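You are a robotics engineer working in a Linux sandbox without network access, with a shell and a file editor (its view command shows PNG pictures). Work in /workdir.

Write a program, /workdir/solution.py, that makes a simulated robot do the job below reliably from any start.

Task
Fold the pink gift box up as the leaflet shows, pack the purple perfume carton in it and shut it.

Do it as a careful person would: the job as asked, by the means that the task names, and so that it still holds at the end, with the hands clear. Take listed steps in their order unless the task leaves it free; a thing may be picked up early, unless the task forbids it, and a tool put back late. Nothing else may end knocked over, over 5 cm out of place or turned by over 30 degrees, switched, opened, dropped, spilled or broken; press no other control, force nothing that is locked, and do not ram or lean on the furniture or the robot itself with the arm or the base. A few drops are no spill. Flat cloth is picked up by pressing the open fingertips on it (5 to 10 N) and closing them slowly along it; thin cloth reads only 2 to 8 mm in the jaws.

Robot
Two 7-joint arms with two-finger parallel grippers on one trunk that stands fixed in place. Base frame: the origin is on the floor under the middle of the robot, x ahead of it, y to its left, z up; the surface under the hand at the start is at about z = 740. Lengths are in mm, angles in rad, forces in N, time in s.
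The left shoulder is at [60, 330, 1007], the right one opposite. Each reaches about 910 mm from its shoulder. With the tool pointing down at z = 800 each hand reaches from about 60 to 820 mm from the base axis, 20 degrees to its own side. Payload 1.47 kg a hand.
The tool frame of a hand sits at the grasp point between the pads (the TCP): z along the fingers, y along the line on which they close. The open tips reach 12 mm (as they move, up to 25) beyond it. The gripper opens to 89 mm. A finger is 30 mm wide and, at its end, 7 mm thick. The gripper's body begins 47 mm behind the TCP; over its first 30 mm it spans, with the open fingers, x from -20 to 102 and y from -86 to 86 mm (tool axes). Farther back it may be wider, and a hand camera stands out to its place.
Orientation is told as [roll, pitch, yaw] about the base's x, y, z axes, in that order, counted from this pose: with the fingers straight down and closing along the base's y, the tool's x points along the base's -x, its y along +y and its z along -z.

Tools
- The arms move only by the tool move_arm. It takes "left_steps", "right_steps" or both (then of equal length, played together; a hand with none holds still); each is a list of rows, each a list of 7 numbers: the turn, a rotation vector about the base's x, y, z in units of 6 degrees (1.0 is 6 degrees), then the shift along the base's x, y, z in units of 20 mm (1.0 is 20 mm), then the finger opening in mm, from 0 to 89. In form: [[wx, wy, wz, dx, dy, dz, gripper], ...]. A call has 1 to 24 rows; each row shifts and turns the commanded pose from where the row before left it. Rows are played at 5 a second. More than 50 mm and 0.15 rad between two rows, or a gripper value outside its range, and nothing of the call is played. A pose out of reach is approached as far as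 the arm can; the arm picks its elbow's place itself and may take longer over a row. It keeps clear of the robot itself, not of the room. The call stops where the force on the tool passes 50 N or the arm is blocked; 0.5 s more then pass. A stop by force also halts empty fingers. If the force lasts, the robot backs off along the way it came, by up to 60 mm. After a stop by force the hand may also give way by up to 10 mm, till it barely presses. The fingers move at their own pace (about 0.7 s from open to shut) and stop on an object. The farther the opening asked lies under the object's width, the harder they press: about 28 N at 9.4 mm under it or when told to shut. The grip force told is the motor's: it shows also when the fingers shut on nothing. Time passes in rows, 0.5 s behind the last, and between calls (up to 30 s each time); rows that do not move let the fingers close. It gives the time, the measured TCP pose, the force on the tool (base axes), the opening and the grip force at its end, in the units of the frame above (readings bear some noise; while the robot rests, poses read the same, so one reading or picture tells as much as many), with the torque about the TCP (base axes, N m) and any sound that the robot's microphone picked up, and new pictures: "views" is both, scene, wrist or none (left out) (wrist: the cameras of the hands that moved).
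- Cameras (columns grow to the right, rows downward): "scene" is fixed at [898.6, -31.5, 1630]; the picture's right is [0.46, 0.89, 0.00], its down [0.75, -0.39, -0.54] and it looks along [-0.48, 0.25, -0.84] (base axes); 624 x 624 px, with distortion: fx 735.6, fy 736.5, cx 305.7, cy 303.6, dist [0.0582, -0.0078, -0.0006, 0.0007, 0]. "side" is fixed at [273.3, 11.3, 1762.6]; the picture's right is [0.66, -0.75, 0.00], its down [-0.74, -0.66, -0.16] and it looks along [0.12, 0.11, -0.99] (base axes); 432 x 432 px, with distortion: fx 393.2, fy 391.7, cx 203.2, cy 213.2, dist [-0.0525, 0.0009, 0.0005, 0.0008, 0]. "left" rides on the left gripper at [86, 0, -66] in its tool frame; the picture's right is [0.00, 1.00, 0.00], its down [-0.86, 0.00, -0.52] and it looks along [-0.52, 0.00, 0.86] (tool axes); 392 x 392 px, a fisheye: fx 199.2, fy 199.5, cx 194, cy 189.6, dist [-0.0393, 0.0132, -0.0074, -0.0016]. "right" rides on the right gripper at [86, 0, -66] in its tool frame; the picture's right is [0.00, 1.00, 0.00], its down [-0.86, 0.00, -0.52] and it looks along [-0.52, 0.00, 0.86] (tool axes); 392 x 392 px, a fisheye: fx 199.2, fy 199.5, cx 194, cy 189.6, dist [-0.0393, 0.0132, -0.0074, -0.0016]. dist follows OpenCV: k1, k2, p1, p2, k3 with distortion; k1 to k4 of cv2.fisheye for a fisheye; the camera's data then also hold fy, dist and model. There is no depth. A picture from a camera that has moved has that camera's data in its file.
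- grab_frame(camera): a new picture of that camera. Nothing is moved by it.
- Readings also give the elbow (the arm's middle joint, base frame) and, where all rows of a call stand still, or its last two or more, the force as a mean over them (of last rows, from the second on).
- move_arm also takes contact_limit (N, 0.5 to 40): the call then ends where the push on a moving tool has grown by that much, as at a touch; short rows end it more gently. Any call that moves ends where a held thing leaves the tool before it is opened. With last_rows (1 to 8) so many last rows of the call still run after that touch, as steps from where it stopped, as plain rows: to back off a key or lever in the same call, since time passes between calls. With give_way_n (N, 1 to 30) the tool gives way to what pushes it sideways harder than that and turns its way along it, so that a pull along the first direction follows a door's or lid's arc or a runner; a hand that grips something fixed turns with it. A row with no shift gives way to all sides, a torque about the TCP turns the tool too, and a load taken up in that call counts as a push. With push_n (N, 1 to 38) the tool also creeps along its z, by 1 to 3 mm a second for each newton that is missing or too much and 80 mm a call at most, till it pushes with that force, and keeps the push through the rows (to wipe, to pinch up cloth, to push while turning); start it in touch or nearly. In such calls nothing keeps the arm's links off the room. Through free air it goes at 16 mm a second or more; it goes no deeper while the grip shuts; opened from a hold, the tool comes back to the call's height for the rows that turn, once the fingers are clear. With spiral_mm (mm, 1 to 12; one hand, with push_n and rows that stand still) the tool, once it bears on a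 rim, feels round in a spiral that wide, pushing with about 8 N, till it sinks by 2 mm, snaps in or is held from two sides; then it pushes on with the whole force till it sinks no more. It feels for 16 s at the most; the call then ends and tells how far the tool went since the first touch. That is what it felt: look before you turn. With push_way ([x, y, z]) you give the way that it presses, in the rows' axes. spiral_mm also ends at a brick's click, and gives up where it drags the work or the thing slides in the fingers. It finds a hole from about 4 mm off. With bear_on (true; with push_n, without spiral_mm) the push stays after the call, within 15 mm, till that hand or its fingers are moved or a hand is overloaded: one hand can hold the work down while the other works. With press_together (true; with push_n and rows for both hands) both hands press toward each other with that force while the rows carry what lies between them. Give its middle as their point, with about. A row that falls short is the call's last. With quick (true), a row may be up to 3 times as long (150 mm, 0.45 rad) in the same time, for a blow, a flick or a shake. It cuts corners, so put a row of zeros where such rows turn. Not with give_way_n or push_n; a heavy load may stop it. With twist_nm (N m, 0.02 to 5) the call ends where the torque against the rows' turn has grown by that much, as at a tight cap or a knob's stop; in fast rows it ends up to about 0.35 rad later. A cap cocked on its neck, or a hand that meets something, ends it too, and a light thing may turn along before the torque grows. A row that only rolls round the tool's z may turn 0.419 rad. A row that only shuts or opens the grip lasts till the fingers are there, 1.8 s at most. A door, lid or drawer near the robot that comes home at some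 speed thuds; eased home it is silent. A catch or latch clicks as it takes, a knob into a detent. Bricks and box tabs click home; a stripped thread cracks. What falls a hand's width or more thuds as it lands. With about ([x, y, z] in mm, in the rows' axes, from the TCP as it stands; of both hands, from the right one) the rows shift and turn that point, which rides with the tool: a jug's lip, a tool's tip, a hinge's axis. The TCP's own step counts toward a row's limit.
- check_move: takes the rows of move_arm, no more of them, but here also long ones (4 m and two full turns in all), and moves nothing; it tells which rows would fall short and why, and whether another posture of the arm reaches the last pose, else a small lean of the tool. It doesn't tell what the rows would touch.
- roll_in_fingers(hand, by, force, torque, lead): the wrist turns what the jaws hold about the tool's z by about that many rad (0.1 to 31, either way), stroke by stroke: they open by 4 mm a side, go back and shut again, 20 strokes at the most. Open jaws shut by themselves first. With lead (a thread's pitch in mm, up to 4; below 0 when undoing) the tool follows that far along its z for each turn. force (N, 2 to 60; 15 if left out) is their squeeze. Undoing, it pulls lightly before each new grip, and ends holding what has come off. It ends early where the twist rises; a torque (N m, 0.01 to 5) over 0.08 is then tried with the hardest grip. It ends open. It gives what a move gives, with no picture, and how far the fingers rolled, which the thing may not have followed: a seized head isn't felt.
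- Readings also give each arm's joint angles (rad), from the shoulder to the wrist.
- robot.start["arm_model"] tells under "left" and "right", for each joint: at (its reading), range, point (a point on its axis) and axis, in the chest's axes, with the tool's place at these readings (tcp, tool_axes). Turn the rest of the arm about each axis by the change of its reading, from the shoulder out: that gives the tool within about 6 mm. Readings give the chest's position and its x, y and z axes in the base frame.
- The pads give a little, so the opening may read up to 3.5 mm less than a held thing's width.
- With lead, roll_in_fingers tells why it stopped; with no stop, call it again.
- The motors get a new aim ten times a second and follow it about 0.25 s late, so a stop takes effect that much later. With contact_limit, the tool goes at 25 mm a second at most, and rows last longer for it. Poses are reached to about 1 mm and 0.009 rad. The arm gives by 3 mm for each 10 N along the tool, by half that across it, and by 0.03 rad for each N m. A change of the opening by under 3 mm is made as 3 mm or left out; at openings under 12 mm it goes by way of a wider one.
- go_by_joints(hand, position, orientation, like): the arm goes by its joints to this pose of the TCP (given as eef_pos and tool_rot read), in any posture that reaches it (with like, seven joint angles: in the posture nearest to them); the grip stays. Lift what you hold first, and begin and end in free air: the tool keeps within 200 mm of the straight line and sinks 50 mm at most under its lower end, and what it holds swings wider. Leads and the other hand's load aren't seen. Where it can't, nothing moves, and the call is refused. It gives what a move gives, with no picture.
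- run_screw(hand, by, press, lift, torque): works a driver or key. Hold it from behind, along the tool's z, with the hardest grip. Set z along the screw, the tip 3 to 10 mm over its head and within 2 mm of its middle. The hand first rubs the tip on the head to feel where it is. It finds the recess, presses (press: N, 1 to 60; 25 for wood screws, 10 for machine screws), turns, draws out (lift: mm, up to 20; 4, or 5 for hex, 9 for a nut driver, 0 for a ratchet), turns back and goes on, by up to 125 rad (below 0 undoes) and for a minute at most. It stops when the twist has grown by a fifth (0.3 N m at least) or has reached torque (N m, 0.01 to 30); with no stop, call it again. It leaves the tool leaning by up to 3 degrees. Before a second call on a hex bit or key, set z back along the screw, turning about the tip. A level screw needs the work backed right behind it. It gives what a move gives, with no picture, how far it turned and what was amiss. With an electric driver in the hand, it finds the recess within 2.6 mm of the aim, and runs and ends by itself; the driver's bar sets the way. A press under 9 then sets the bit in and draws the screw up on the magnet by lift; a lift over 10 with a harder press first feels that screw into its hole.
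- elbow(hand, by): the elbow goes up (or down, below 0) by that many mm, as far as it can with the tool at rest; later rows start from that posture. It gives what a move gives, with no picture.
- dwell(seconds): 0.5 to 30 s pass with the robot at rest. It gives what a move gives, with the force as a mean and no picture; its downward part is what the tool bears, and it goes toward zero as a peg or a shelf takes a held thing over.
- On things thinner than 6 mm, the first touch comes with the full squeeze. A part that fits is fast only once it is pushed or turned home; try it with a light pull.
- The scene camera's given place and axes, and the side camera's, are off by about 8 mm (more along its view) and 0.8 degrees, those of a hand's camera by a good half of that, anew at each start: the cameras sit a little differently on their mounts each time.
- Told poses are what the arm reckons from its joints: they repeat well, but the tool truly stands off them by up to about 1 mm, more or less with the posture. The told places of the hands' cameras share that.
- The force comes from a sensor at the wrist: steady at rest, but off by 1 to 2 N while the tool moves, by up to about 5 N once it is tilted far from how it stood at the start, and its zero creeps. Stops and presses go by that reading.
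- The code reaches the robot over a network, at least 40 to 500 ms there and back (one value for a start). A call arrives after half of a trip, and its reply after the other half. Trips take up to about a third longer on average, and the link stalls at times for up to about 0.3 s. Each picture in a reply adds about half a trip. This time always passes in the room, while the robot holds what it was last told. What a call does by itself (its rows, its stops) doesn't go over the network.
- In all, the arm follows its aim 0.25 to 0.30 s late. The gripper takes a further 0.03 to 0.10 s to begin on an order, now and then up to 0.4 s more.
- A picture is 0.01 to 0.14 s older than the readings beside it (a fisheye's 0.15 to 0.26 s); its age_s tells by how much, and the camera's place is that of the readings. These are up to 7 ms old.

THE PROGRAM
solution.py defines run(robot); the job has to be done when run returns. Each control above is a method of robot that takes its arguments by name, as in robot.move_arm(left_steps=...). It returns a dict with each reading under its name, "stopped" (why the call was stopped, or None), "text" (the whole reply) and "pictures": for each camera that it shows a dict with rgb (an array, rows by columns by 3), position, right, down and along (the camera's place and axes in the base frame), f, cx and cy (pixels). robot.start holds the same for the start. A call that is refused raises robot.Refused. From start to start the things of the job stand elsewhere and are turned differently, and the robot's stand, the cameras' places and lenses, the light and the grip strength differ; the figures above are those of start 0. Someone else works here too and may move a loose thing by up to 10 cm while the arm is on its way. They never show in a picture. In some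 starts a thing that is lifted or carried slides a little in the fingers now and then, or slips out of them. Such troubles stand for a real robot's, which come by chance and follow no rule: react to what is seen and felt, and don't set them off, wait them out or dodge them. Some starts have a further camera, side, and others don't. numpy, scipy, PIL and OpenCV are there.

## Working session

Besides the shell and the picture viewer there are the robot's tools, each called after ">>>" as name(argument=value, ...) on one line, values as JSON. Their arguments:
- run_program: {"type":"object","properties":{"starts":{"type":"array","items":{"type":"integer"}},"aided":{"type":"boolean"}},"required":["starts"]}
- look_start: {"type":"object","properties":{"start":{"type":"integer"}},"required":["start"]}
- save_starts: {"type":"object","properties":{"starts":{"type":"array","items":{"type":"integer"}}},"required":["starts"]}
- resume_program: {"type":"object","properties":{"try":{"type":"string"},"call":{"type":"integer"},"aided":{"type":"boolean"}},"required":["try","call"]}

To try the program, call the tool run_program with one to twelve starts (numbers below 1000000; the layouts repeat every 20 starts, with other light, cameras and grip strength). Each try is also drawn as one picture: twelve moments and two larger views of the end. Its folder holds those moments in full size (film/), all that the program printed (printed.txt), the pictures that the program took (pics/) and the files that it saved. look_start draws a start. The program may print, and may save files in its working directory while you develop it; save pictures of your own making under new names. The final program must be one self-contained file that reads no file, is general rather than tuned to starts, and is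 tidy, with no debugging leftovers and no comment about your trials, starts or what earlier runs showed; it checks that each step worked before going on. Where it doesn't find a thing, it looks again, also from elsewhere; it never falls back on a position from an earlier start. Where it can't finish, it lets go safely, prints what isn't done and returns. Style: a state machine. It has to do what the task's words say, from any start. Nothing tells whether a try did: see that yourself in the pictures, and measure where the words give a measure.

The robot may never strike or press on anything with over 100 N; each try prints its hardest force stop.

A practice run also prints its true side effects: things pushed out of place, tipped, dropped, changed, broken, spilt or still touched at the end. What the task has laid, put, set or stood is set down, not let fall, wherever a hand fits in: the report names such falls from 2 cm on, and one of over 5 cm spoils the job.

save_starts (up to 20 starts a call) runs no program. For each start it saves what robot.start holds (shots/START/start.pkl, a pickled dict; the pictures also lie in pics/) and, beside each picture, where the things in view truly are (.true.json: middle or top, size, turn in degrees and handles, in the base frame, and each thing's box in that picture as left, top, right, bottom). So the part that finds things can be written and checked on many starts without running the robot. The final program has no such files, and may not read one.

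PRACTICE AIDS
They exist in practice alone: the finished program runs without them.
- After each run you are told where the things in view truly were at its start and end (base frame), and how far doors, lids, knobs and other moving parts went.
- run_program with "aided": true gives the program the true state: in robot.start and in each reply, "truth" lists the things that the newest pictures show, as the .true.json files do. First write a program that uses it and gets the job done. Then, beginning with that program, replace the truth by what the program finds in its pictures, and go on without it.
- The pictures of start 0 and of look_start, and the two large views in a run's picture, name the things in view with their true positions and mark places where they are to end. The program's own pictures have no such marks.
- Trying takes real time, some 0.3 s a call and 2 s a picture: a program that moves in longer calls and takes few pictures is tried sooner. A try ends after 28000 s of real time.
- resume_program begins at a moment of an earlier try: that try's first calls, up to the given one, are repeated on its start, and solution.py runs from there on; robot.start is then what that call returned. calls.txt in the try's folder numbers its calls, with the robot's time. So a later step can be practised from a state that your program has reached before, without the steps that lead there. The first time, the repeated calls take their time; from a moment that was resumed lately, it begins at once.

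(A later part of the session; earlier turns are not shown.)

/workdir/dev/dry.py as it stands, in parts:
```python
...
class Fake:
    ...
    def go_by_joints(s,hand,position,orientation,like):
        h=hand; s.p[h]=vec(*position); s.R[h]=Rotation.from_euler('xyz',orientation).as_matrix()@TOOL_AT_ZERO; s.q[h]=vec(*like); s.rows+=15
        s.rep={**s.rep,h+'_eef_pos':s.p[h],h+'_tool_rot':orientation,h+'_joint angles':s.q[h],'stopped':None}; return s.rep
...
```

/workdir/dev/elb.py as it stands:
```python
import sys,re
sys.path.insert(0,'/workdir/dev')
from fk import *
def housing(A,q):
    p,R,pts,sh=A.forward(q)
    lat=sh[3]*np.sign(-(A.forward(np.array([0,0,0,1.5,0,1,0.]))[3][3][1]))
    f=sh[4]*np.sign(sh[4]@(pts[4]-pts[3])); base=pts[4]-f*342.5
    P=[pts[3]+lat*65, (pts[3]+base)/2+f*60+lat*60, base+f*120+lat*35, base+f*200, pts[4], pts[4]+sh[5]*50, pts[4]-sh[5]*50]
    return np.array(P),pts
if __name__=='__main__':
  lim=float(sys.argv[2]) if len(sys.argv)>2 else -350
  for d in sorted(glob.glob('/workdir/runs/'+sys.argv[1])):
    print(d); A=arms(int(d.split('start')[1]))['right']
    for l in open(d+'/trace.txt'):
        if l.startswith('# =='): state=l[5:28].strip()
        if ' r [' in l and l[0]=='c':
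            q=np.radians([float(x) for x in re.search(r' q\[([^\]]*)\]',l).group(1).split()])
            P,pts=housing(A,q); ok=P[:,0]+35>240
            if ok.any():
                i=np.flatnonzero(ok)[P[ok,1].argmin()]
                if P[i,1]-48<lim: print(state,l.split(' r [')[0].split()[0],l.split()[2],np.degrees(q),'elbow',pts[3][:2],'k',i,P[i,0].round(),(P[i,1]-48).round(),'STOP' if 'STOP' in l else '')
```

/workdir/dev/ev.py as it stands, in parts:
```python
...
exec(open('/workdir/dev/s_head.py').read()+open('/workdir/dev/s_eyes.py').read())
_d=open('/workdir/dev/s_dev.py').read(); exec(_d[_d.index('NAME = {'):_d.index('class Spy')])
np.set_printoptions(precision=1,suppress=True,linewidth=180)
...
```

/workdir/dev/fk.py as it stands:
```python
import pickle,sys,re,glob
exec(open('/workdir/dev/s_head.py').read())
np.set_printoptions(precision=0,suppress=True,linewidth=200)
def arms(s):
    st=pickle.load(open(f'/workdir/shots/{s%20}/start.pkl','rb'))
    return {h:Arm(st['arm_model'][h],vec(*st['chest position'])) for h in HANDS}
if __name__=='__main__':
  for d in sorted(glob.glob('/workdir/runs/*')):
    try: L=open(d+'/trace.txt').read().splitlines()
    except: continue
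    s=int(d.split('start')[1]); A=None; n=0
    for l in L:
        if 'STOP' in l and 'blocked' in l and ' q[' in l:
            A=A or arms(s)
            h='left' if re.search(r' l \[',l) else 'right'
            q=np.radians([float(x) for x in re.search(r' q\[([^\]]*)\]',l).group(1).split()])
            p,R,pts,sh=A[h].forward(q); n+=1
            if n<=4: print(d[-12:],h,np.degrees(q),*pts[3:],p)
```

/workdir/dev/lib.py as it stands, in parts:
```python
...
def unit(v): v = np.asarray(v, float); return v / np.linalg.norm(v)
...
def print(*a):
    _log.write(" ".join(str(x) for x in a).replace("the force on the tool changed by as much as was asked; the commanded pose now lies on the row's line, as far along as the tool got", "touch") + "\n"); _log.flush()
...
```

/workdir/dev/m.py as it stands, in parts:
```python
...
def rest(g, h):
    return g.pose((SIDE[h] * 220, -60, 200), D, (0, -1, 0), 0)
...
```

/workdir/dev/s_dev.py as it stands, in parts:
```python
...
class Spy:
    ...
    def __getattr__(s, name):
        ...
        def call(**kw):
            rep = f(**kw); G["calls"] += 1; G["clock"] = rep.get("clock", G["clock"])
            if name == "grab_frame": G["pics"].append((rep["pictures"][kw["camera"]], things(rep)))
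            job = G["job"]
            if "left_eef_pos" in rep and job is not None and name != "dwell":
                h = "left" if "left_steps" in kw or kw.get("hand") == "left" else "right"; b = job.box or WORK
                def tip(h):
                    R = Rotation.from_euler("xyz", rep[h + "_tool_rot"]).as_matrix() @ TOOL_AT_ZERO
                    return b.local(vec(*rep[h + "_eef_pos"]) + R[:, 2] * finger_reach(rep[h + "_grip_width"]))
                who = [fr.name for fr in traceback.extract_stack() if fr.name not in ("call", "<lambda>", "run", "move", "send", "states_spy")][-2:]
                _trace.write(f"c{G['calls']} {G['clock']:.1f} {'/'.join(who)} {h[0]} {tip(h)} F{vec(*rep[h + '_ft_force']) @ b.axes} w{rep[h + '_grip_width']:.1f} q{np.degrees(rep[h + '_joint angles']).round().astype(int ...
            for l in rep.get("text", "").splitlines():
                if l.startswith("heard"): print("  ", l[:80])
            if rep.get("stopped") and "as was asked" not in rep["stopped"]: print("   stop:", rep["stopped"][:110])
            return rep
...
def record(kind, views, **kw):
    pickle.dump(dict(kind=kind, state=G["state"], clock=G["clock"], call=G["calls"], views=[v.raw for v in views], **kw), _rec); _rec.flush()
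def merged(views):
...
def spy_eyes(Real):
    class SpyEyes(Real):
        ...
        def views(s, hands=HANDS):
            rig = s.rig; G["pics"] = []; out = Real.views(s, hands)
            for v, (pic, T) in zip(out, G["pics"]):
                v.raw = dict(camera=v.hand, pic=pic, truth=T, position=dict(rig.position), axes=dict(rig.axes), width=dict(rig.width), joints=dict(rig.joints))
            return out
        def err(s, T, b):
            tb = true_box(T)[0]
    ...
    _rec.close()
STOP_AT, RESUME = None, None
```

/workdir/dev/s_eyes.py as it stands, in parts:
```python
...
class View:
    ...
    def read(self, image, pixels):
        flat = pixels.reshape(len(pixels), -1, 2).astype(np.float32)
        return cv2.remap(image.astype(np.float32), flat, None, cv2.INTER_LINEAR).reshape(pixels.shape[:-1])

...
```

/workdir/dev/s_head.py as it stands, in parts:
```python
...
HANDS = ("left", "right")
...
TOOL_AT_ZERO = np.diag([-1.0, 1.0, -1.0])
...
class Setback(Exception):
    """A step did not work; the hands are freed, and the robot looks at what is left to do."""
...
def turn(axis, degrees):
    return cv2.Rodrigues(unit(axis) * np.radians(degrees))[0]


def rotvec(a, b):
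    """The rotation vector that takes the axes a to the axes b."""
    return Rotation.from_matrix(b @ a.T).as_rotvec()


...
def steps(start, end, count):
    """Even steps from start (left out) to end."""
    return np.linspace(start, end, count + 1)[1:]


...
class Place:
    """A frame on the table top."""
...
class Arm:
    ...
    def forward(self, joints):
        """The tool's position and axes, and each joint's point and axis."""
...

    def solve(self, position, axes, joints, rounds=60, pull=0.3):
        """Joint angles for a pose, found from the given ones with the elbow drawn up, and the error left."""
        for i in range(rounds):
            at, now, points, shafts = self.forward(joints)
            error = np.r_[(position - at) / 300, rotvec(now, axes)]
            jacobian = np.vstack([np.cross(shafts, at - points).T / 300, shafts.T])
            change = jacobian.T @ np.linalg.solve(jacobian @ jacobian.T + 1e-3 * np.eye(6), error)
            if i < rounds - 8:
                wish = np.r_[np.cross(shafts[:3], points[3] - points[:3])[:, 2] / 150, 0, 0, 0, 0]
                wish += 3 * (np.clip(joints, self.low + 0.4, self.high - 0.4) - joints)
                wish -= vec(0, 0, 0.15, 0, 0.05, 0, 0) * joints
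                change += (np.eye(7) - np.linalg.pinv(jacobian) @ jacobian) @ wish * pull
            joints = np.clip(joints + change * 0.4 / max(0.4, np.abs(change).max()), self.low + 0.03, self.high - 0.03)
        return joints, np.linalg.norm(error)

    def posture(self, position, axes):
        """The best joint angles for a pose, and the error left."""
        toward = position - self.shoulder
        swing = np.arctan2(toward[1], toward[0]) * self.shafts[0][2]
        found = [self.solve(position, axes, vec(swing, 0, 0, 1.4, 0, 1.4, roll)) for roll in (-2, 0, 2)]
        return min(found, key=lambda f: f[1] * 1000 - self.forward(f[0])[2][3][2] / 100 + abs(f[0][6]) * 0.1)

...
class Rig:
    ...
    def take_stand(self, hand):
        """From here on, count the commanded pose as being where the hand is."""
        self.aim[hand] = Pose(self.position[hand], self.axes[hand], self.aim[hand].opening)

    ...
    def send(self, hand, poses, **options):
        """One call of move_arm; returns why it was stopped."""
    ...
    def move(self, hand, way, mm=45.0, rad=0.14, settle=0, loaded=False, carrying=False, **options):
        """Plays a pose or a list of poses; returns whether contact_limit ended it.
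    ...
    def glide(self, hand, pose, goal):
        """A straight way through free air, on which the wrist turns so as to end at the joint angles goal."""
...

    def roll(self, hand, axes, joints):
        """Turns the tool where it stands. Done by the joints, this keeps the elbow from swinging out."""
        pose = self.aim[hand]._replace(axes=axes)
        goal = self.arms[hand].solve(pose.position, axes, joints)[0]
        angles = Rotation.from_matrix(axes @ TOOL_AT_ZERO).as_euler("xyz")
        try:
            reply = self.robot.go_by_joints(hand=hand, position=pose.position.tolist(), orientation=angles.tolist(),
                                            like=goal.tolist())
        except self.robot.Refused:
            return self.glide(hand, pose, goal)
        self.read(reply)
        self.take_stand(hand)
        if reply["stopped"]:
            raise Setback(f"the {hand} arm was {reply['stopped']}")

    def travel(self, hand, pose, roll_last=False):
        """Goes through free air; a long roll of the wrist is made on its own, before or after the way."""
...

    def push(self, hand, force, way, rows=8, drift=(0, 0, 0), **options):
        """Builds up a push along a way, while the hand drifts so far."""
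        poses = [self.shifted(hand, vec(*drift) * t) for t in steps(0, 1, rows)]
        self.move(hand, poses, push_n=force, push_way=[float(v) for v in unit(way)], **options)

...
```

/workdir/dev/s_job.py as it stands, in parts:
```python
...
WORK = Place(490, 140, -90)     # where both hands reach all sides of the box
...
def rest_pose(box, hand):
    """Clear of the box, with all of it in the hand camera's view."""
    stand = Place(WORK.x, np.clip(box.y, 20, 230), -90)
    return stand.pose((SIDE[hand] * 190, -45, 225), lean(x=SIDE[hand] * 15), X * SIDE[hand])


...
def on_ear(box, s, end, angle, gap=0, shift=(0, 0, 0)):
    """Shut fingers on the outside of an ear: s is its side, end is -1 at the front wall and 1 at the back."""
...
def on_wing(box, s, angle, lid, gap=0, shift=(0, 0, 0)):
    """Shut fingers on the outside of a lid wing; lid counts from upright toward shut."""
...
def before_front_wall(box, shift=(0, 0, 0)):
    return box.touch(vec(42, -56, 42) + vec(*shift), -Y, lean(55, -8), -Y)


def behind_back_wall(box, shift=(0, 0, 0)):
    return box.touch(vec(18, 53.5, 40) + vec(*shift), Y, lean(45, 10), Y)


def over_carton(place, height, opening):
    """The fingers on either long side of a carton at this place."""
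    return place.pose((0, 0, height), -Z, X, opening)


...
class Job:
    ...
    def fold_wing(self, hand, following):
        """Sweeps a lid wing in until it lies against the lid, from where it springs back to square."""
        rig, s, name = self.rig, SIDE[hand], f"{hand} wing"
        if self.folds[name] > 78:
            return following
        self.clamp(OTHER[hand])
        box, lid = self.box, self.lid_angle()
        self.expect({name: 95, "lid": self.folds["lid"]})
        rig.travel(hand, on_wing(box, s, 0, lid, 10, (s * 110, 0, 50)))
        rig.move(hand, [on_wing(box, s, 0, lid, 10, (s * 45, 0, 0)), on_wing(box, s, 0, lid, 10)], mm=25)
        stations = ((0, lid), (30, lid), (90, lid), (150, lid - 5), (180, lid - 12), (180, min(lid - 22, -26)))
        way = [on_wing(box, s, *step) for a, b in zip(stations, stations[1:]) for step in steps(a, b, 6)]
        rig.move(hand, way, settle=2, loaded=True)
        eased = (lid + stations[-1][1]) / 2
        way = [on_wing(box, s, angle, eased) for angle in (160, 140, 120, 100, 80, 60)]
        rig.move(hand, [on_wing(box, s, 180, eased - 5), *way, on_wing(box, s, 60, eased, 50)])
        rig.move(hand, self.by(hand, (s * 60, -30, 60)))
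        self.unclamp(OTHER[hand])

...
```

```bash
cd /workdir; cat > dev/x_elbow.py <<'E'

def tilted(arm, pose, joints, degrees):
    """joint angles with the elbow swung about the shoulder-wrist line"""
    joints = arm.solve(pose.position, pose.axes, joints)[0]
    pts = arm.forward(joints)[2]; axis = unit(pts[4] - pts[1])
    goal = pts[1] + turn(axis, -degrees) @ (pts[3] - pts[1])
    for i in range(80):
        at, now, points, shafts = arm.forward(joints)
        error = np.r_[(pose.position - at) / 300, rotvec(now, pose.axes), (goal - points[3]) / 3000]
        J = np.vstack([np.cross(shafts, at - points).T / 300, shafts.T, np.c_[np.cross(shafts[:3], points[3] - points[:3]).T, np.zeros((3, 4))] / 3000])
        joints = np.clip(joints + 0.5 * np.linalg.solve(J.T @ J + 1e-5 * np.eye(7), J.T @ error), arm.low + .03, arm.high - .03)
    return joints
def RESUME(job):
    rig = job.rig; job.box = box = WORK; arm = rig.arms["right"]
    def say(t): print(t, np.degrees(rig.joints["right"]).round(), rig.elbow["right"])
    def tilt(deg):
        pose = rig.aim["right"]; q = tilted(arm, pose, rig.joints["right"], deg); print("want", np.degrees(q).round())
        a = Rotation.from_matrix(pose.axes @ TOOL_AT_ZERO).as_euler("xyz")
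        rig.read(rig.robot.go_by_joints(hand="right", position=pose.position.tolist(), orientation=a.tolist(), like=q.tolist())); rig.take_stand("right"); say("tilted")
    for h in HANDS: job.rest(h)
    say("rest")
    s, end = 1, 1
    rig.travel("right", on_ear(box, s, end, -60, 10, (110, 10, 70))); say("ear approach")
    tilt(20)
    for i in range(3): rig.send("right", [rig.aim["right"]] * 5); say("still")
    rig.move("right", [on_ear(box, s, end, -60, 10, (10, 15, 50)), on_ear(box, s, end, -60, 10)], mm=25); say("at ear")
    for a in (0, 60, 120, 168): rig.move("right", [on_ear(box, s, end, b) for b in steps(a - 55, a, 4)]); say(f"ear {a}")
    rig.move("right", [on_ear(box, s, end, a) for a in (140, 120, 100, 80)] + [on_ear(box, s, end, 80, 0, (60, 0, 55))]); say("ear off")
    job.rest("right"); say("rest")
    rig.travel("right", on_wing(box, s, 0, 0, 10, (110, 0, 50))); say("wing approach")
    tilt(20)
    rig.move("right", [on_wing(box, s, 0, 0, 10, (45, 0, 0)), on_wing(box, s, 0, 0, 10)], mm=25); say("at wing")
    for a in (60, 120, 180): rig.move("right", [on_wing(box, s, b, 0) for b in steps(a - 60, a, 8)]); say(f"wing {a}")
    rig.move("right", [on_wing(box, s, a, -13) for a in (160, 140, 120, 100, 80, 60)] + [on_wing(box, s, 60, -13, 50)]); say("wing off")
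    job.rest("right"); say("rest")
    tilt(15)
    for i in range(2): rig.send("right", [rig.aim["right"]] * 5); say("still")
    rig.move("right", on_wing(box, s, 0, 0, 10, (110, 0, 50)), mm=80.0, rad=0.3, quick=True); say("wing approach")
    job.rest("right"); say("rest")
E
dev/build s_eyes.py "$(cat dev/x_elbow.py)"
```

```text
(no output)
```

>>> run_program(starts=[9], aided=true)

```text
start 9: the program ran to its end; ended at 82 s after 34 calls; force stops 0; side effects: none; picture: runs/067_start9/film.png
truly, at the start (base frame, mm): pink gift box middle [402.0, 72.0, 741.0], turned -122.0 degrees; purple perfume carton middle [447.0, -282.0, 758.0], turned 95.0 degrees; pink gift box inside top [406.0, 70.0, 743.0], turned -122.0 degrees; pink gift box left outer wall middle [466.0, 173.0, 741.0], turned to -0.0 degrees (shut 90.0, open 0.0); pink gift box left wall top middle [482.0, 199.0, 741.0], turned to 0.0 degrees (shut 90.0, open 0.0); pink gift box left front ear middle [396.0, 210.0, 741.0], turned to -0.0 degrees (shut 90.0, open 0.0); pink gift box left inner wall middle [498.0, 224.0, 741.0], turned to 0.0 degrees (shut 90.0, open 0.0); pink gift box left back ear middle [530.0, 126.0, 741.0], turned to 0.0 degrees (shut 90.0, open 0.0); pink gift box right lid wing middle [484.0, -99.0, 741.0], turned to 0.0 degrees (shut 90.0, open 0.0); pink gift box front wall middle [334.0, 114.0, 741.0], turned to 0.0 degrees (shut 90.0, open 0.0); pink gift box back wall middle [471.0, 29.0, 741.0], turned to -0.0 degrees (shut 90.0, open 0.0); pink gift box right back ear middle [409.0, -66.0, 741.0], turned to 0.0 degrees (shut 90.0, open 0.0); pink gift box tuck flap middle [601.0, -53.0, 741.0], turned to -0.0 degrees (shut 90.0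, open 0.0); pink gift box left lid wing middle [592.0, 72.0, 741.0], turned to 0.0 degrees (shut 90.0, open 0.0); pink gift box lid middle [537.0, -13.0, 741.0], turned to -0.0 degrees (shut 90.0, open 0.0); pink gift box right outer wall middle [339.0, -30.0, 741.0], turned to -0.0 degrees (shut 90.0, open 0.0)
truly, at the end (base frame, mm): pink gift box middle [402.0, 72.0, 741.0], turned -122.0 degrees; purple perfume carton middle [447.0, -282.0, 758.0], turned 95.0 degrees; pink gift box inside top [406.0, 70.0, 743.0], turned -122.0 degrees; pink gift box right back ear middle [409.0, -66.0, 741.0], turned to 0.0 degrees (shut 90.0, open 0.0); pink gift box right lid wing middle [484.0, -99.0, 741.0], turned to 0.0 degrees (shut 90.0, open 0.0); pink gift box back wall middle [471.0, 29.0, 741.0], turned to -0.0 degrees (shut 90.0, open 0.0); pink gift box lid middle [537.0, -13.0, 741.0], turned to -0.0 degrees (shut 90.0, open 0.0); pink gift box right outer wall middle [339.0, -30.0, 741.0], turned to -0.0 degrees (shut 90.0, open 0.0); pink gift box left inner wall middle [498.0, 224.0, 741.0], turned to 0.0 degrees (shut 90.0, open 0.0); pink gift box right wall top middle [323.0, -55.0, 741.0], turned to 0.0 degrees (shut 90.0, open 0.0); pink gift box left front ear middle [396.0, 210.0, 741.0], turned to -0.0 degrees (shut 90.0, open 0.0); pink gift box left wall top middle [482.0, 199.0, 741.0], turned to 0.0 degrees (shut 90.0, open 0.0); pink gift box right inner wall middle [307.0, -80.0, 741.0], turned to 0.0 degrees (shut 90.0, open 0.0); pink gift box tuck flap middle [601.0, -53.0, 741.0], turned to -0.0 degrees (shut 90.0, open 0.0); pink gift box left outer wall middle [466.0, 173.0, 741.0], turned to -0.0 degrees (shut 90.0, open 0.0); pink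 gift box right front ear middle [275.0, 18.0, 741.0], turned to -0.0 degrees (shut 90.0, open 0.0)
truly, parts that move: pink gift box left outer wall turns from 90 (shut) to 0 (open) degrees: -0 at the start, -0 to -0 on the way, -0 at the end; pink gift box left wall top turns from 90 (shut) to 0 (open) degrees: 0 at the start, 0 to 0 on the way, 0 at the end; pink gift box left front ear turns from 90 (shut) to 0 (open) degrees: -0 at the start, -0 to -0 on the way, -0 at the end; pink gift box left inner wall turns from 90 (shut) to 0 (open) degrees: 0 at the start, 0 to 0 on the way, 0 at the end; pink gift box left back ear turns from 90 (shut) to 0 (open) degrees: 0 at the start, 0 to 0 on the way, 0 at the end; pink gift box right lid wing turns from 90 (shut) to 0 (open) degrees: 0 at the start, 0 to 0 on the way, 0 at the end; pink gift box front wall turns from 90 (shut) to 0 (open) degrees: 0 at the start, 0 to 0 on the way, 0 at the end; pink gift box back wall turns from 90 (shut) to 0 (open) degrees: -0 at the start, -0 to -0 on the way, -0 at the end
```

```bash
cd /workdir; dev/lg 1
```

```text
/workdir/runs/067_start9/
  17 rest [ 26.  -6.   4. 123.  16.  57. 112.] [  78.  -317.  1304.1]
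  21 ear approach [  6.  41.   9.  85.  37.  69. 169.] [ 290.1 -296.9 1193.2]
  21 want [ 37.  47. -37.  82.  65.  85. 158.]
  24 tilted [ 39.  48. -39.  83.  66.  86. 158.] [ 271.  -201.9 1174. ]
  26 still [ 39.  48. -39.  83.  66.  86. 158.] [ 271.  -201.9 1174. ]
  28 still [ 39.  48. -39.  83.  66.  86. 158.] [ 271.  -201.9 1174. ]
  29 still [ 39.  48. -39.  83.  66.  86. 158.] [ 271.  -201.9 1174. ]
  33 at ear [ 43.  58. -33.  75.  73.  77. 163.] [ 277.  -164.1 1124.9]
  34 ear 0 [ 45.  45. -31. 100.  83.  68. 144.] [ 248.9 -180.1 1181. ]
  36 ear 60 [ 52.  36. -31. 117.  97.  57. 132.] [ 210.9 -183.1 1216.9]
  38 ear 120 [ 64.  32. -29. 118. 100.  34. 138.] [ 169.2 -166.  1230. ]
  40 ear 168 [ 66.  35. -28. 114.  98.  28. 142.] [ 166. -151. 1220.]
  42 ear off [ 52.  23. -34. 126.  91.  54. 132.] [ 178.1 -227.1 1260. ]
  46 rest [ 30.  -6.  -0. 122.  16.  57. 112.] [  80.1 -318.8 1304.1]
  48 wing approach [ 11.  29.  -9. 102.  65.  80.  71.] [ 246.  -303.1 1237. ]
  48 want [ 31.  34. -34. 102.  75.  89.  68.]
  50 tilted [ 31.  34. -34. 102.  75.  90.  69.] [ 245.  -253.9 1227. ]
  53 at wing [ 37.  41. -28.  98.  84.  80.  70.] [ 255.2 -211.9 1198.9]
  55 wing 60 [ 45.  27. -27. 118.  93.  64.  44.] [ 201.1 -222.9 1245.9]
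  58 wing 120 [ 55.  21. -24. 126. 116.  43.   8.] [ 163.2 -222.2 1265. ]
  60 wing 180 [ 67.  24. -27. 121. 139.  27. -13.] [ 146.  -192.1 1256. ]
  63 wing off [ 39.  31. -29. 113.  89.  70.  44.] [ 224.  -230.2 1234.2]
  68 rest [ 32.  -6.  -2. 122.  15.  57. 113.] [  81.1 -319.9 1304. ]
  68 want [-40. -14.  65. 121.  30.  62. 102.]
  70 tilted [-37. -13.  63. 121.  29.  61. 102.] [  54.  -266.9 1297.9]
  72 still [-37. -13.  63. 122.  29.  61. 102.] [  54.  -266.9 1297.9]
  74 still [-37. -13.  63. 122.  29.  61. 102.] [  54.  -266.9 1297.9]
  78 wing approach [-40.  41.  53. 106.  34.  58.  87.] [ 254.1 -435.9 1206. ]
  82 rest [ 30.  -6.   0. 123.  16.  56. 112.] [  79.1 -319.  1303.9]
```

```bash
cd /workdir; cp dev/s_head.py dev/s_head_065.py; cp dev/s_job.py dev/s_job_065.py; cp dev/s_eyes.py dev/s_eyes_065.py
python3 - <<'E'
p='/workdir/dev/s_head.py'; s=open(p).read()
s=s.replace('''    def solve(self, position, axes, joints, rounds=60, pull=0.3):
        """Joint angles for a pose, found from the given ones with the elbow drawn up, and the error left."""''','''    def solve(self, position, axes, joints, rounds=60, pull=0.3, elbow=Z):
        """Joint angles for a pose, found from the given ones with the elbow drawn one way, and the error left."""''')
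s=s.replace("np.cross(shafts[:3], points[3] - points[:3])[:, 2] / 150","np.cross(shafts[:3], points[3] - points[:3]) @ elbow / 150")
open(p,'w').write(s)
E
cat > dev/t_tuck.py <<'E'
import sys; sys.path.insert(0,'/workdir/dev')
from elb import *
exec(open('/workdir/dev/s_eyes.py').read()+open('/workdir/dev/s_job.py').read())
A=arms(0)['right']; box=Place(498,135,-87)
rest=rest_pose(box,'right')
cases={'ear':(rest,on_ear(box,1,1,-60,10,(110,10,70))),'wing':(rest,on_wing(box,1,0,0,10,(110,0,50))),
'behind':(before_front_wall(box,(150,-14,110)),behind_back_wall(box,(130,20,70))),
'carton':(rest,over_carton(Place(490,-265,40),130,78)),'carton2':(rest,over_carton(Place(378,-265,45),130,78)),'carton3':(rest,over_carton(Place(387,-323,102),130,78)),'carton4':(rest,over_carton(Place(602,-80,48),130,78))}
for n,(a,b) in cases.items():
    q0=A.posture(a.position,a.axes)[0]; g=A.posture(b.position,b.axes)[0]
    if abs(g[6]-q0[6])>0.7: q0[6]=g[6]
    for w in (0,0.4,0.7):
        q,e=A.solve(b.position,b.axes,g,elbow=Z+w*Y); P,pts=housing(A,q)
        dev=[box.axes.T@(A.forward(q0+(q-q0)*t)[0]-(a.position+(b.position-a.position)*t)) for t in (0.5,)]
        print(n,w,np.degrees(q),pts[3],(P[:,1].min()-48).round(),*dev)
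E
python3 dev/t_tuck.py
```

```text
ear 0 [ 18.  47. -10.  75.  47.  79. 164.] [ 300. -260. 1169.] -371.0 [-9.  9. 17.]
ear 0.4 [ 28.  50. -26.  74.  57.  85. 161.] [ 294. -230. 1161.] -338.0 [-2. 10. 14.]
ear 0.7 [ 35.  53. -37.  73.  65.  90. 159.] [ 291. -210. 1151.] -314.0 [ 5. 11.  7.]
wing 0 [ 0. 34.  4. 94. 58. 79. 75.] [ 269. -327. 1219.] -440.0 [-12. -10.  -9.]
wing 0.4 [ 22.  37. -25.  93.  71.  90.  71.] [ 268. -272. 1212.] -382.0 [ -7. -15. -10.]
wing 0.7 [ 34.  43. -43.  92.  80.  99.  69.] [ 268. -234. 1197.] -374.0 [ -2. -20. -20.]
behind 0 [ 13.  35.   4.  94.  51.  61. -20.] [ 264. -281. 1218.] -391.0 [-6.  6. 14.]
behind 0.4 [ 34.  37. -24.  93.  66.  71. -26.] [ 251. -228. 1211.] -337.0 [-0. 17. 20.]
behind 0.7 [ 46.  42. -42.  92.  75.  80. -28.] [ 242. -191. 1197.] -296.0 [ 7. 23. 14.]
carton 0 [  9.  -0.  -1. 132.  -0.  49. -31.] [ 110. -323. 1300.] -435.0 [ 0. 14. -3.]
carton 0.4 [  8.  -0.   1. 132.   0.  49. -31.] [ 110. -323. 1300.] -435.0 [ 0. 14. -3.]
carton 0.7 [  6.  -0.   2. 132.   0.  49. -31.] [ 110. -323. 1300.] -435.0 [ 0. 14. -3.]
carton2 0 [ 12. -22.  -0. 153.  -0.  49. -33.] [   0. -343. 1298.] -454.0 [ 9. 13. -0.]
carton2 0.4 [-26. -27.  37. 152.  21.  52. -50.] [ -14. -258. 1286.] -368.0 [-9. 10. 14.]
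carton2 0.7 [-47. -39.  57. 150.  38.  60. -64.] [ -19. -180. 1251.] -336.0 [-22.   4.  44.]
carton3 0 [   1.  -22.   -0.  152.   -0.   49. -101.] [   2. -331. 1299.] -444.0 [13. 23. -0.]
carton3 0.4 [ -37.  -27.   38.  152.   21.   52. -117.] [   3. -247. 1287.] -399.0 [-4. 21. 14.]
carton3 0.7 [ -58.  -39.   57.  150.   37.   60. -131.] [  12. -170. 1253.] -378.0 [-18.  17.  44.]
carton4 0 [ 25.  29.  -0.  92.   0.  60. -23.] [ 229. -252. 1239.] -359.0 [-6.  4. 11.]
carton4 0.4 [ 47.  31. -27.  91.  16.  61. -33.] [ 210. -207. 1233.] -313.0 [-4.  6.  4.]
carton4 0.7 [ 60.  37. -46.  91.  29.  65. -41.] [ 196. -171. 1219.] -274.0 [  1.   5. -13.]
```

```bash
cd /workdir; for s in 1 3 4 5 9 11 13 2; do echo "#### $s"; grep -v "== \|heard\|held thing" runs/065_start$s/log.txt | awk '/BAD|NONE|carton|calib|: /' | grep -v "blocked" | cut -c1-150; done
```

```text
#### 1
  83    calibrate (429,80,27)  err[ 0.3 -0. ]0.2 0.94 0.93 0.93 0.94 0.94 0.92 0.95 0.93 0.95 0.93 [-6.   1.3  2.5 -0.2  0.2 -0.2] [ 0.3 -1.1 -6.3  0.
  91    carton (373,-173,-8) [0.4, 0.99] (372.0, -173.0, 758.0, 172.0, 0)
  97    carton (371,-173,-8) [0.96] (372.0, -173.0, 758.0, 172.0, 0)
 118    carton (374,-237,-7) [0.32, 0.72] (372.0, -239.0, 758.0, 172.0, 0)
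 828    look1 c452 (491,137,-86) d[0. 0.] 134/148 err[-1.   0.7]-0.1  BAD lid=4/-1 
 890    carton None [0.32, 0.23] (372.0, -239.0, 758.0, 172.0, 0)
 897    carton (373,-238,-8) [0.99] (372.0, -239.0, 758.0, 172.0, 0)
 903    carton (372,-239,-9) [1.0] (372.0, -239.0, 758.0, 172.0, 0)
 916    look1 c505 (491,138,-86) d[-1.  0.] 174/190 err[-1.3  0.5]-0.1  BAD lid=-22/-27 
 935    carton (487,136,-86) [0.8, 0.92] (486.0, 133.0, 761.0, -86.0, 0)
 990 Done: the box is folded up, packed and shut.
#### 3
  79    calibrate (475,142,-97)  err[-0.5 -0. ]-0.3 0.96 0.95 0.97 0.96 0.98 0.96 0.95 0.96 0.96 0.93 [-0.3 -1.9  3.8 -0.2  0.5 -0.1] [ 1.4  1.6  1.  
  86    carton (555,-112,20) [0.44, 0.97] (557.0, -112.0, 758.0, 21.0, 0)
  92    carton (558,-111,20) [0.94] (557.0, -112.0, 758.0, 21.0, 0)
 117    carton None [0.22, 0.52] (490.0, -250.0, 758.0, 21.0, 0)
 125    carton (489,-249,21) [0.99] (490.0, -250.0, 758.0, 21.0, 0)
 879    carton None [0.23, 0.38] (490.0, -250.0, 758.0, 21.0, 0)
 886    carton (489,-249,21) [1.0] (490.0, -250.0, 758.0, 21.0, 0)
 890    carton (489,-251,21) [0.94] (490.0, -250.0, 758.0, 21.0, 0)
 921    carton (489,139,-88) [0.82, 0.83] (489.0, 137.0, 761.0, 93.0, 0)
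 975 Done: the box is folded up, packed and shut.
#### 4
  82    calibrate (444,110,-45)  err[-0.  -0.4]0.3 0.96 0.96 0.96 0.95 0.94 0.94 0.95 0.92 0.95 0.96 [-2.7  2.7  0.8  0.2 -0.  -0.1] [ 3.9  0.6  3.4  
  89    carton (496,-156,-6) [0.22, 1.0] (497.0, -155.0, 758.0, 174.0, 0)
  95    carton (497,-156,-7) [1.0] (497.0, -155.0, 758.0, 174.0, 0)
 116    carton None [0.24, 0.4] (491.0, -237.0, 758.0, 173.0, 0)
 124    carton (491,-237,-7) [1.0] (491.0, -237.0, 758.0, 173.0, 0)
 828    carton None [0.23, 0.22] (491.0, -237.0, 758.0, 173.0, 0)
 835    carton (491,-236,-7) [1.0] (491.0, -237.0, 758.0, 173.0, 0)
 840    carton (491,-237,-6) [1.0] (491.0, -237.0, 758.0, 173.0, 0)
 853    look1 c481 (489,134,-87) d[-0. -0.] 184/190 err[ 0.5 -1.1]-0.0  BAD lid=-23/-28 
 872    carton (484,134,-88) [0.78, 0.84] (484.0, 133.0, 761.0, -87.0, 0)
 930 Done: the box is folded up, packed and shut.
#### 5
  82    calibrate (431,45,-81)  err[-0.4 -0.6]0.5 0.97 0.96 0.97 0.95 0.98 0.95 0.96 0.94 0.97 0.95 [ 1.  -2.1  1.2 -0.3  0.1 -0.3] [-4.2 -0.1 -1.  -0
  90    carton (492,-237,36) [0.21, 0.98] (492.0, -238.0, 758.0, -143.0, 0)
  96    carton (492,-237,38) [0.98] (492.0, -238.0, 758.0, -143.0, 0)
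 120    carton (490,-260,37) [0.22, 0.84] (490.0, -262.0, 758.0, -142.0, 0)
 855    carton None [0.23, 0.23] (490.0, -262.0, 758.0, -142.0, 0)
 863    carton (491,-260,39) [1.0] (490.0, -262.0, 758.0, -142.0, 0)
 867    carton (491,-261,38) [1.0] (490.0, -262.0, 758.0, -142.0, 0)
 900    carton (480,129,-87) [0.87, 0.8] (480.0, 132.0, 761.0, -87.0, 0)
 956 Done: the box is folded up, packed and shut.
#### 9
  96    calibrate (402,71,-122)  err[0.5 0.4]0.2 0.93 0.94 0.96 0.95 0.96 0.95 0.95 0.95 0.95 0.94 [-1.1  3.1 -9.7  0.3  0.5 -0.3] [-0.7 -1.9  1.  -0.
 106    carton None [0.22, 0.44] (447.0, -282.0, 758.0, 95.0, 0)
 114    carton (447,-281,-85) [1.0] (447.0, -282.0, 758.0, 95.0, 0)
 886    look2 c423 (489,136,-87) d[-1. -0.] 336/373 err[-0.8 -0.8]-0.4 Rw=95 BAD lid=3/-1 
 896    look1 c429 (489,136,-87) d[-0. -0.] 152/155 err[-1.  -0.8]-0.3  BAD lid=4/-1 
 962    carton None [0.23, 0.21] (447.0, -282.0, 758.0, 95.0, 0)
 972    carton (447,-281,-85) [1.0] (447.0, -282.0, 758.0, 95.0, 0)
 976    carton (445,-281,-84) [1.0] (447.0, -282.0, 758.0, 95.0, 0)
1014    carton (482,137,-88) [0.8, 0.84] (483.0, 136.0, 761.0, 92.0, 0)
1079 Done: the box is folded up, packed and shut.
#### 11
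  78    calibrate (413,-12,-79)  err[ 0.1 -0.1]-0.2 0.97 0.96 0.97 0.96 0.98 0.95 0.97 0.95 0.97 0.95 [ 1.5 -1.2 -5.2 -0.3 -0.  -0.1] [-4.2  2.3  0.2 
  86    carton (567,-276,-74) [0.67, 0.63] (567.0, -280.0, 758.0, 107.0, 0)
 790    carton None [0.24, 0.23] (567.0, -280.0, 758.0, 107.0, 0)
 797    carton (566,-280,-73) [0.86] (567.0, -280.0, 758.0, 107.0, 0)
 799    carton (568,-280,-72) [1.0] (567.0, -280.0, 758.0, 107.0, 0)
 833    carton (487,128,-87) [0.86, 0.8] (486.0, 131.0, 761.0, 93.0, 0)
 888 Done: the box is folded up, packed and shut.
#### 13
  84    calibrate (494,100,-72)  err[ 0.7 -0.3]0.5 0.92 0.94 0.97 0.94 0.95 0.94 0.92 0.92 0.92 0.93 [ 6.2  3.3 -0.3 -0.   0.1 -0.2] [ 6.1 -1.4 -3.7  
  94    carton (555,-169,16) [0.55, 0.99] (555.0, -170.0, 758.0, -164.0, 0)
 101    carton (554,-171,17) [0.97] (555.0, -170.0, 758.0, -164.0, 0)
 125    carton None [0.23, 0.47] (491.0, -246.0, 758.0, -163.0, 0)
 133    carton (492,-245,17) [0.99] (491.0, -246.0, 758.0, -163.0, 0)
 334    look1 c190 (490,136,-89) d[ 1. -8.] 214/232 err[ 0.6 -1.8]0.3 base=10 front=13 back=85 Lbe=-27 BAD front=13/1 
 886    carton None [0.24, 0.23] (491.0, -246.0, 758.0, -163.0, 0)
 895    carton (492,-245,17) [0.99] (491.0, -246.0, 758.0, -163.0, 0)
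 901    carton (492,-246,18) [0.95] (491.0, -246.0, 758.0, -163.0, 0)
 934    carton (486,129,-86) [0.82, 0.79] (485.0, 133.0, 761.0, -87.0, 0)
 993 Done: the box is folded up, packed and shut.
#### 2
  89    calibrate (455,133,-44)  err[-0.1  0. ]-0.2 0.91 0.96 0.95 0.96 0.95 0.89 0.95 0.92 0.95 0.95 [ 3.5  0.7  4.4  0.2 -0.1  0. ] [ 2.5  3.9 -1.  
  98    carton (472,-112,39) [0.23, 1.0] (473.0, -112.0, 758.0, 38.0, 0)
 106    carton (472,-111,38) [0.94] (473.0, -112.0, 758.0, 38.0, 0)
 131    carton None [0.23, 0.22] (472.0, -262.0, 758.0, 38.0, 0)
 140    carton (471,-261,38) [0.99] (472.0, -262.0, 758.0, 38.0, 0)
 347    look1 c190 (487,135,-89) d[  1. -10.] 212/227 err[-1.  -2.8]-0.4 base=11 front=14 back=85 Lbe=-27 BAD front=14/1 
 858    look1 c448 (489,132,-86) d[ 1. -0.] 139/144 err[-0.6  0.2]-0.2  BAD lid=4/-1 
 880    look1 c464 (489,131,-86) d[-0. -1.] 141/145 err[-0.9  0. ]-0.1  BAD lid=5/-1 
 902    look1 c480 (489,131,-86) d[-1.  0.] 132/136 err[-0.3  0.1]-0.6  BAD lid=5/-1 
 922 Not done: fold the right wing, fold the left wing, fold the tuck flap, pack the carton, shut the lid.
```

```bash
cd /workdir; python3 - <<'E'
p='/workdir/dev/s_head.py'; s=open(p).read()
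a=s.index("    def roll(self, hand, axes, joints):"); b=s.index("    def push(self, hand, force")
s=s[:a]+'''    def by_joints(self, hand, pose, joints, elbow=Z):
        """Goes to a pose by the joints. Unlike rows, this sets the posture: near these joints, the elbow one way."""
        goal = self.arms[hand].solve(pose.position, pose.axes, joints, elbow=elbow)[0]
        angles = Rotation.from_matrix(pose.axes @ TOOL_AT_ZERO).as_euler("xyz")
        try:
            reply = self.robot.go_by_joints(hand=hand, position=pose.position.tolist(), orientation=angles.tolist(),
                                            like=goal.tolist())
        except self.robot.Refused:
            self.glide(hand, pose, goal)
            return
        self.read(reply)
        self.take_stand(hand)
        if reply["stopped"]:
            raise Setback(f"the {hand} arm was {reply['stopped']}")
        if pose.opening != self.aim[hand].opening:
            self.move(hand, pose, settle=2)

    def travel(self, hand, pose, roll_last=False):
        """Goes through free air; a long roll of the wrist is made on its own, before or after the way."""
        arm, start = self.arms[hand], self.aim[hand]
        if (np.linalg.norm(pose.position - start.position) < 8 and pose.opening == start.opening
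                and np.linalg.norm(rotvec(start.axes, pose.axes)) < 0.05):
            return
        goal = arm.posture(pose.position, pose.axes)[0]
        roll = np.eye(7)[6] * (goal[6] - self.joints[hand][6])
        if abs(roll[6]) < 0.7:
            roll[6] = 0
        spin = turn(arm.tool.T @ arm.shafts[6], np.degrees(roll[6]))
        if roll_last:
            self.glide(hand, pose._replace(axes=pose.axes @ spin.T), goal - roll)
            if np.abs(goal - self.joints[hand]).max() > 0.3:
                self.by_joints(hand, pose, goal)
            return
        if roll.any():
            self.by_joints(hand, start._replace(axes=start.axes @ spin), self.joints[hand] + roll)
        ahead, inward, _ = arm.forward(goal)[2][3] - arm.shoulder
        if hand == "right" and ahead > inward + 100:             # the elbow would graze the wall at the table's end
            self.by_joints(hand, pose, goal, elbow=Z + 0.6 * Y)
        else:
            self.glide(hand, pose, goal)

'''+s[b:]
open(p,'w').write(s)
p='/workdir/dev/s_job.py'; s=open(p).read()
s=s.replace("on_wing(box, s, 0, lid, 10, (s * 110, 0, 50))","on_wing(box, s, 0, lid, 10, (s * 85, 0, 50))")
open(p,'w').write(s)
p='/workdir/dev/s_dev.py'; s=open(p).read()
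s=s.replace('''            rep = f(**kw); G["calls"] += 1;''','''            try: rep = f(**kw)
            except s.Refused as e: print("   REFUSED", name, str(e)[:120]); raise
            G["calls"] += 1;''')
s=s.replace('''            return out
        def err''','''            if EXTRA: G["extra"] = {c: s.robot.grab_frame(camera=c)["pictures"][c] for c in ("scene", "side")}
            return out
        def err''')
s=s.replace('views=[v.raw for v in views], **kw)','views=[v.raw for v in views], extra=G.get("extra"), **kw)')
s=s.replace("STOP_AT, RESUME = None, None","STOP_AT, RESUME, EXTRA = None, None, False")
open(p,'w').write(s)
E
cat dev/dry.py | head -70; dev/build s_eyes.py "EXTRA = True"
```

```text
import sys, pickle, json, traceback, os
import numpy as np
os.chdir('/tmp')
src=''.join(open('/workdir/dev/'+f).read() for f in ('s_head.py','s_eyes.py','s_job.py'))
exec(src)
def truth(i):
    T={}
    for c in ('scene','side','left','right'):
        for t in json.load(open(f'/workdir/shots/{i}/pics/000_{c}.true.json'))['things']: T[t['name']]=t
    return T
class Fake:
    class Refused(Exception): pass
    def __init__(s,i):
        s.start=pickle.load(open(f'/workdir/shots/{i}/start.pkl','rb')); s.rep=dict(s.start); s.rows=0; s.bad={}
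        s.arm={h:Arm(s.start['arm_model'][h],vec(0,0,1007)) for h in HANDS}
        s.p={h:vec(*s.start[h+'_eef_pos']) for h in HANDS}; s.R={h:Rotation.from_euler('xyz',s.start[h+'_tool_rot']).as_matrix()@TOOL_AT_ZERO for h in HANDS}
        s.q={h:vec(*s.start[h+'_joint angles']) for h in HANDS}; s.elb=0
    def go_by_joints(s,hand,position,orientation,like):
        h=hand; s.p[h]=vec(*position); s.R[h]=Rotation.from_euler('xyz',orientation).as_matrix()@TOOL_AT_ZERO; s.q[h]=vec(*like); s.rows+=15
        s.rep={**s.rep,h+'_eef_pos':s.p[h],h+'_tool_rot':orientation,h+'_joint angles':s.q[h],'stopped':None}; return s.rep
    def move_arm(s,left_steps=None,right_steps=None,**kw):
        h='left' if left_steps else 'right'; rows=np.array(left_steps or right_steps); assert 1<=len(rows)<=24
        who=[f.name for f in traceback.extract_stack() if f.name not in('move','send','run','<lambda>','<module>','move_arm','main')]
        k=3 if kw.get('quick') else 1
        for n,r in enumerate(rows):
            assert np.linalg.norm(r[:3])*np.radians(6)<=0.15*k and np.linalg.norm(r[3:6])*20<=50*k and 0<=r[6]<=89,(who,r)
            s.p[h]=s.p[h]+r[3:6]*20; s.R[h]=Rotation.from_rotvec(r[:3]*np.radians(6)).as_matrix()@s.R[h]; s.rows+=1
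            if n%3==2 or n==len(rows)-1 or k>1:
                s.q[h],e=s.arm[h].solve(s.p[h],s.R[h],s.q[h],rounds=12,pull=0.1)
                if e>0.02: key=h[0]+':'+'/'.join(who[:3]); s.bad[key]=max(s.bad.get(key,(0,))[0],round(e,2)),tuple(int(v) for v in np.degrees(s.q[h]))
                if h=='right':
                    ey=s.arm[h].forward(s.q[h])[2][3][1]
                    if ey<s.elb: s.elb=ey; s.elbw=who[:2]
        s.rows+=2.5
        w=rows[-1][6]
        if w==48: w=52
        if w==0 and any(x in who for x in('pinch',)): w=3.0
        s.rep={**s.rep,h+'_eef_pos':s.p[h],h+'_tool_rot':Rotation.from_matrix(s.R[h]@TOOL_AT_ZERO).as_euler('xyz'),h+'_grip_width':w,h+'_joint angles':s.q[h],h+'_ft_force':vec(9,0,0) if 'push_n' in kw else vec(0,0,0),'stopped':None,'text':''}
        if 'roll_in' in who: s.rep['text']='heard: click'
        return s.rep
def main(i):
    T=truth(i); b=T['pink gift box']; c=T['purple perfume carton']; r=Fake(i); job=Job(r)
    class E:
        carton=Place(*c['centre'][:2],c['yaw'])
        def views(s,hands=HANDS): return []
        def find_blank(s,v,g): return Place(*b['centre'][:2],b['yaw'])
        def calibrate(s,v,box): return box
        def fit_box(s,v,box,folds,before,mm): return box,folds
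        def find_carton(s,v): return s.carton
    job.eyes=E(); sd=job.set_carton_down
    def down():
        sd(); t=job.rig.tip('right'); a=job.rig.axes['right'][:,0]; job.eyes.carton=Place(t[0],t[1],np.degrees(np.arctan2(a[1],a[0])))
    job.set_carton_down=down
    seq=[]
    for name,f in list(job.states.items()):
        def g(name=name,f=f):
            out=f()
            if not out and name.split()[0] in('clear','turn','move'): seq.append(f"{name.split()[0]}({job.box.x:.0f},{job.box.y:.0f},{job.box.yaw:.0f})" if name[0]!='c' else f'park({job.eyes.carton.x:.0f},{job.eyes.carton.y:.0f})')
            return out
        job.states[name]=g
    job.run(); print(i,b['centre'][:2],b['yaw'],' '.join(seq),f't={r.rows/5:.0f} elbow {r.elb:.0f}',r.elbw)
    for k,v in r.bad.items():
        if v[0]>0.12: print('    ',k,float(v[0]),v[1])
for i in map(int,sys.argv[1:]): main(i)
```

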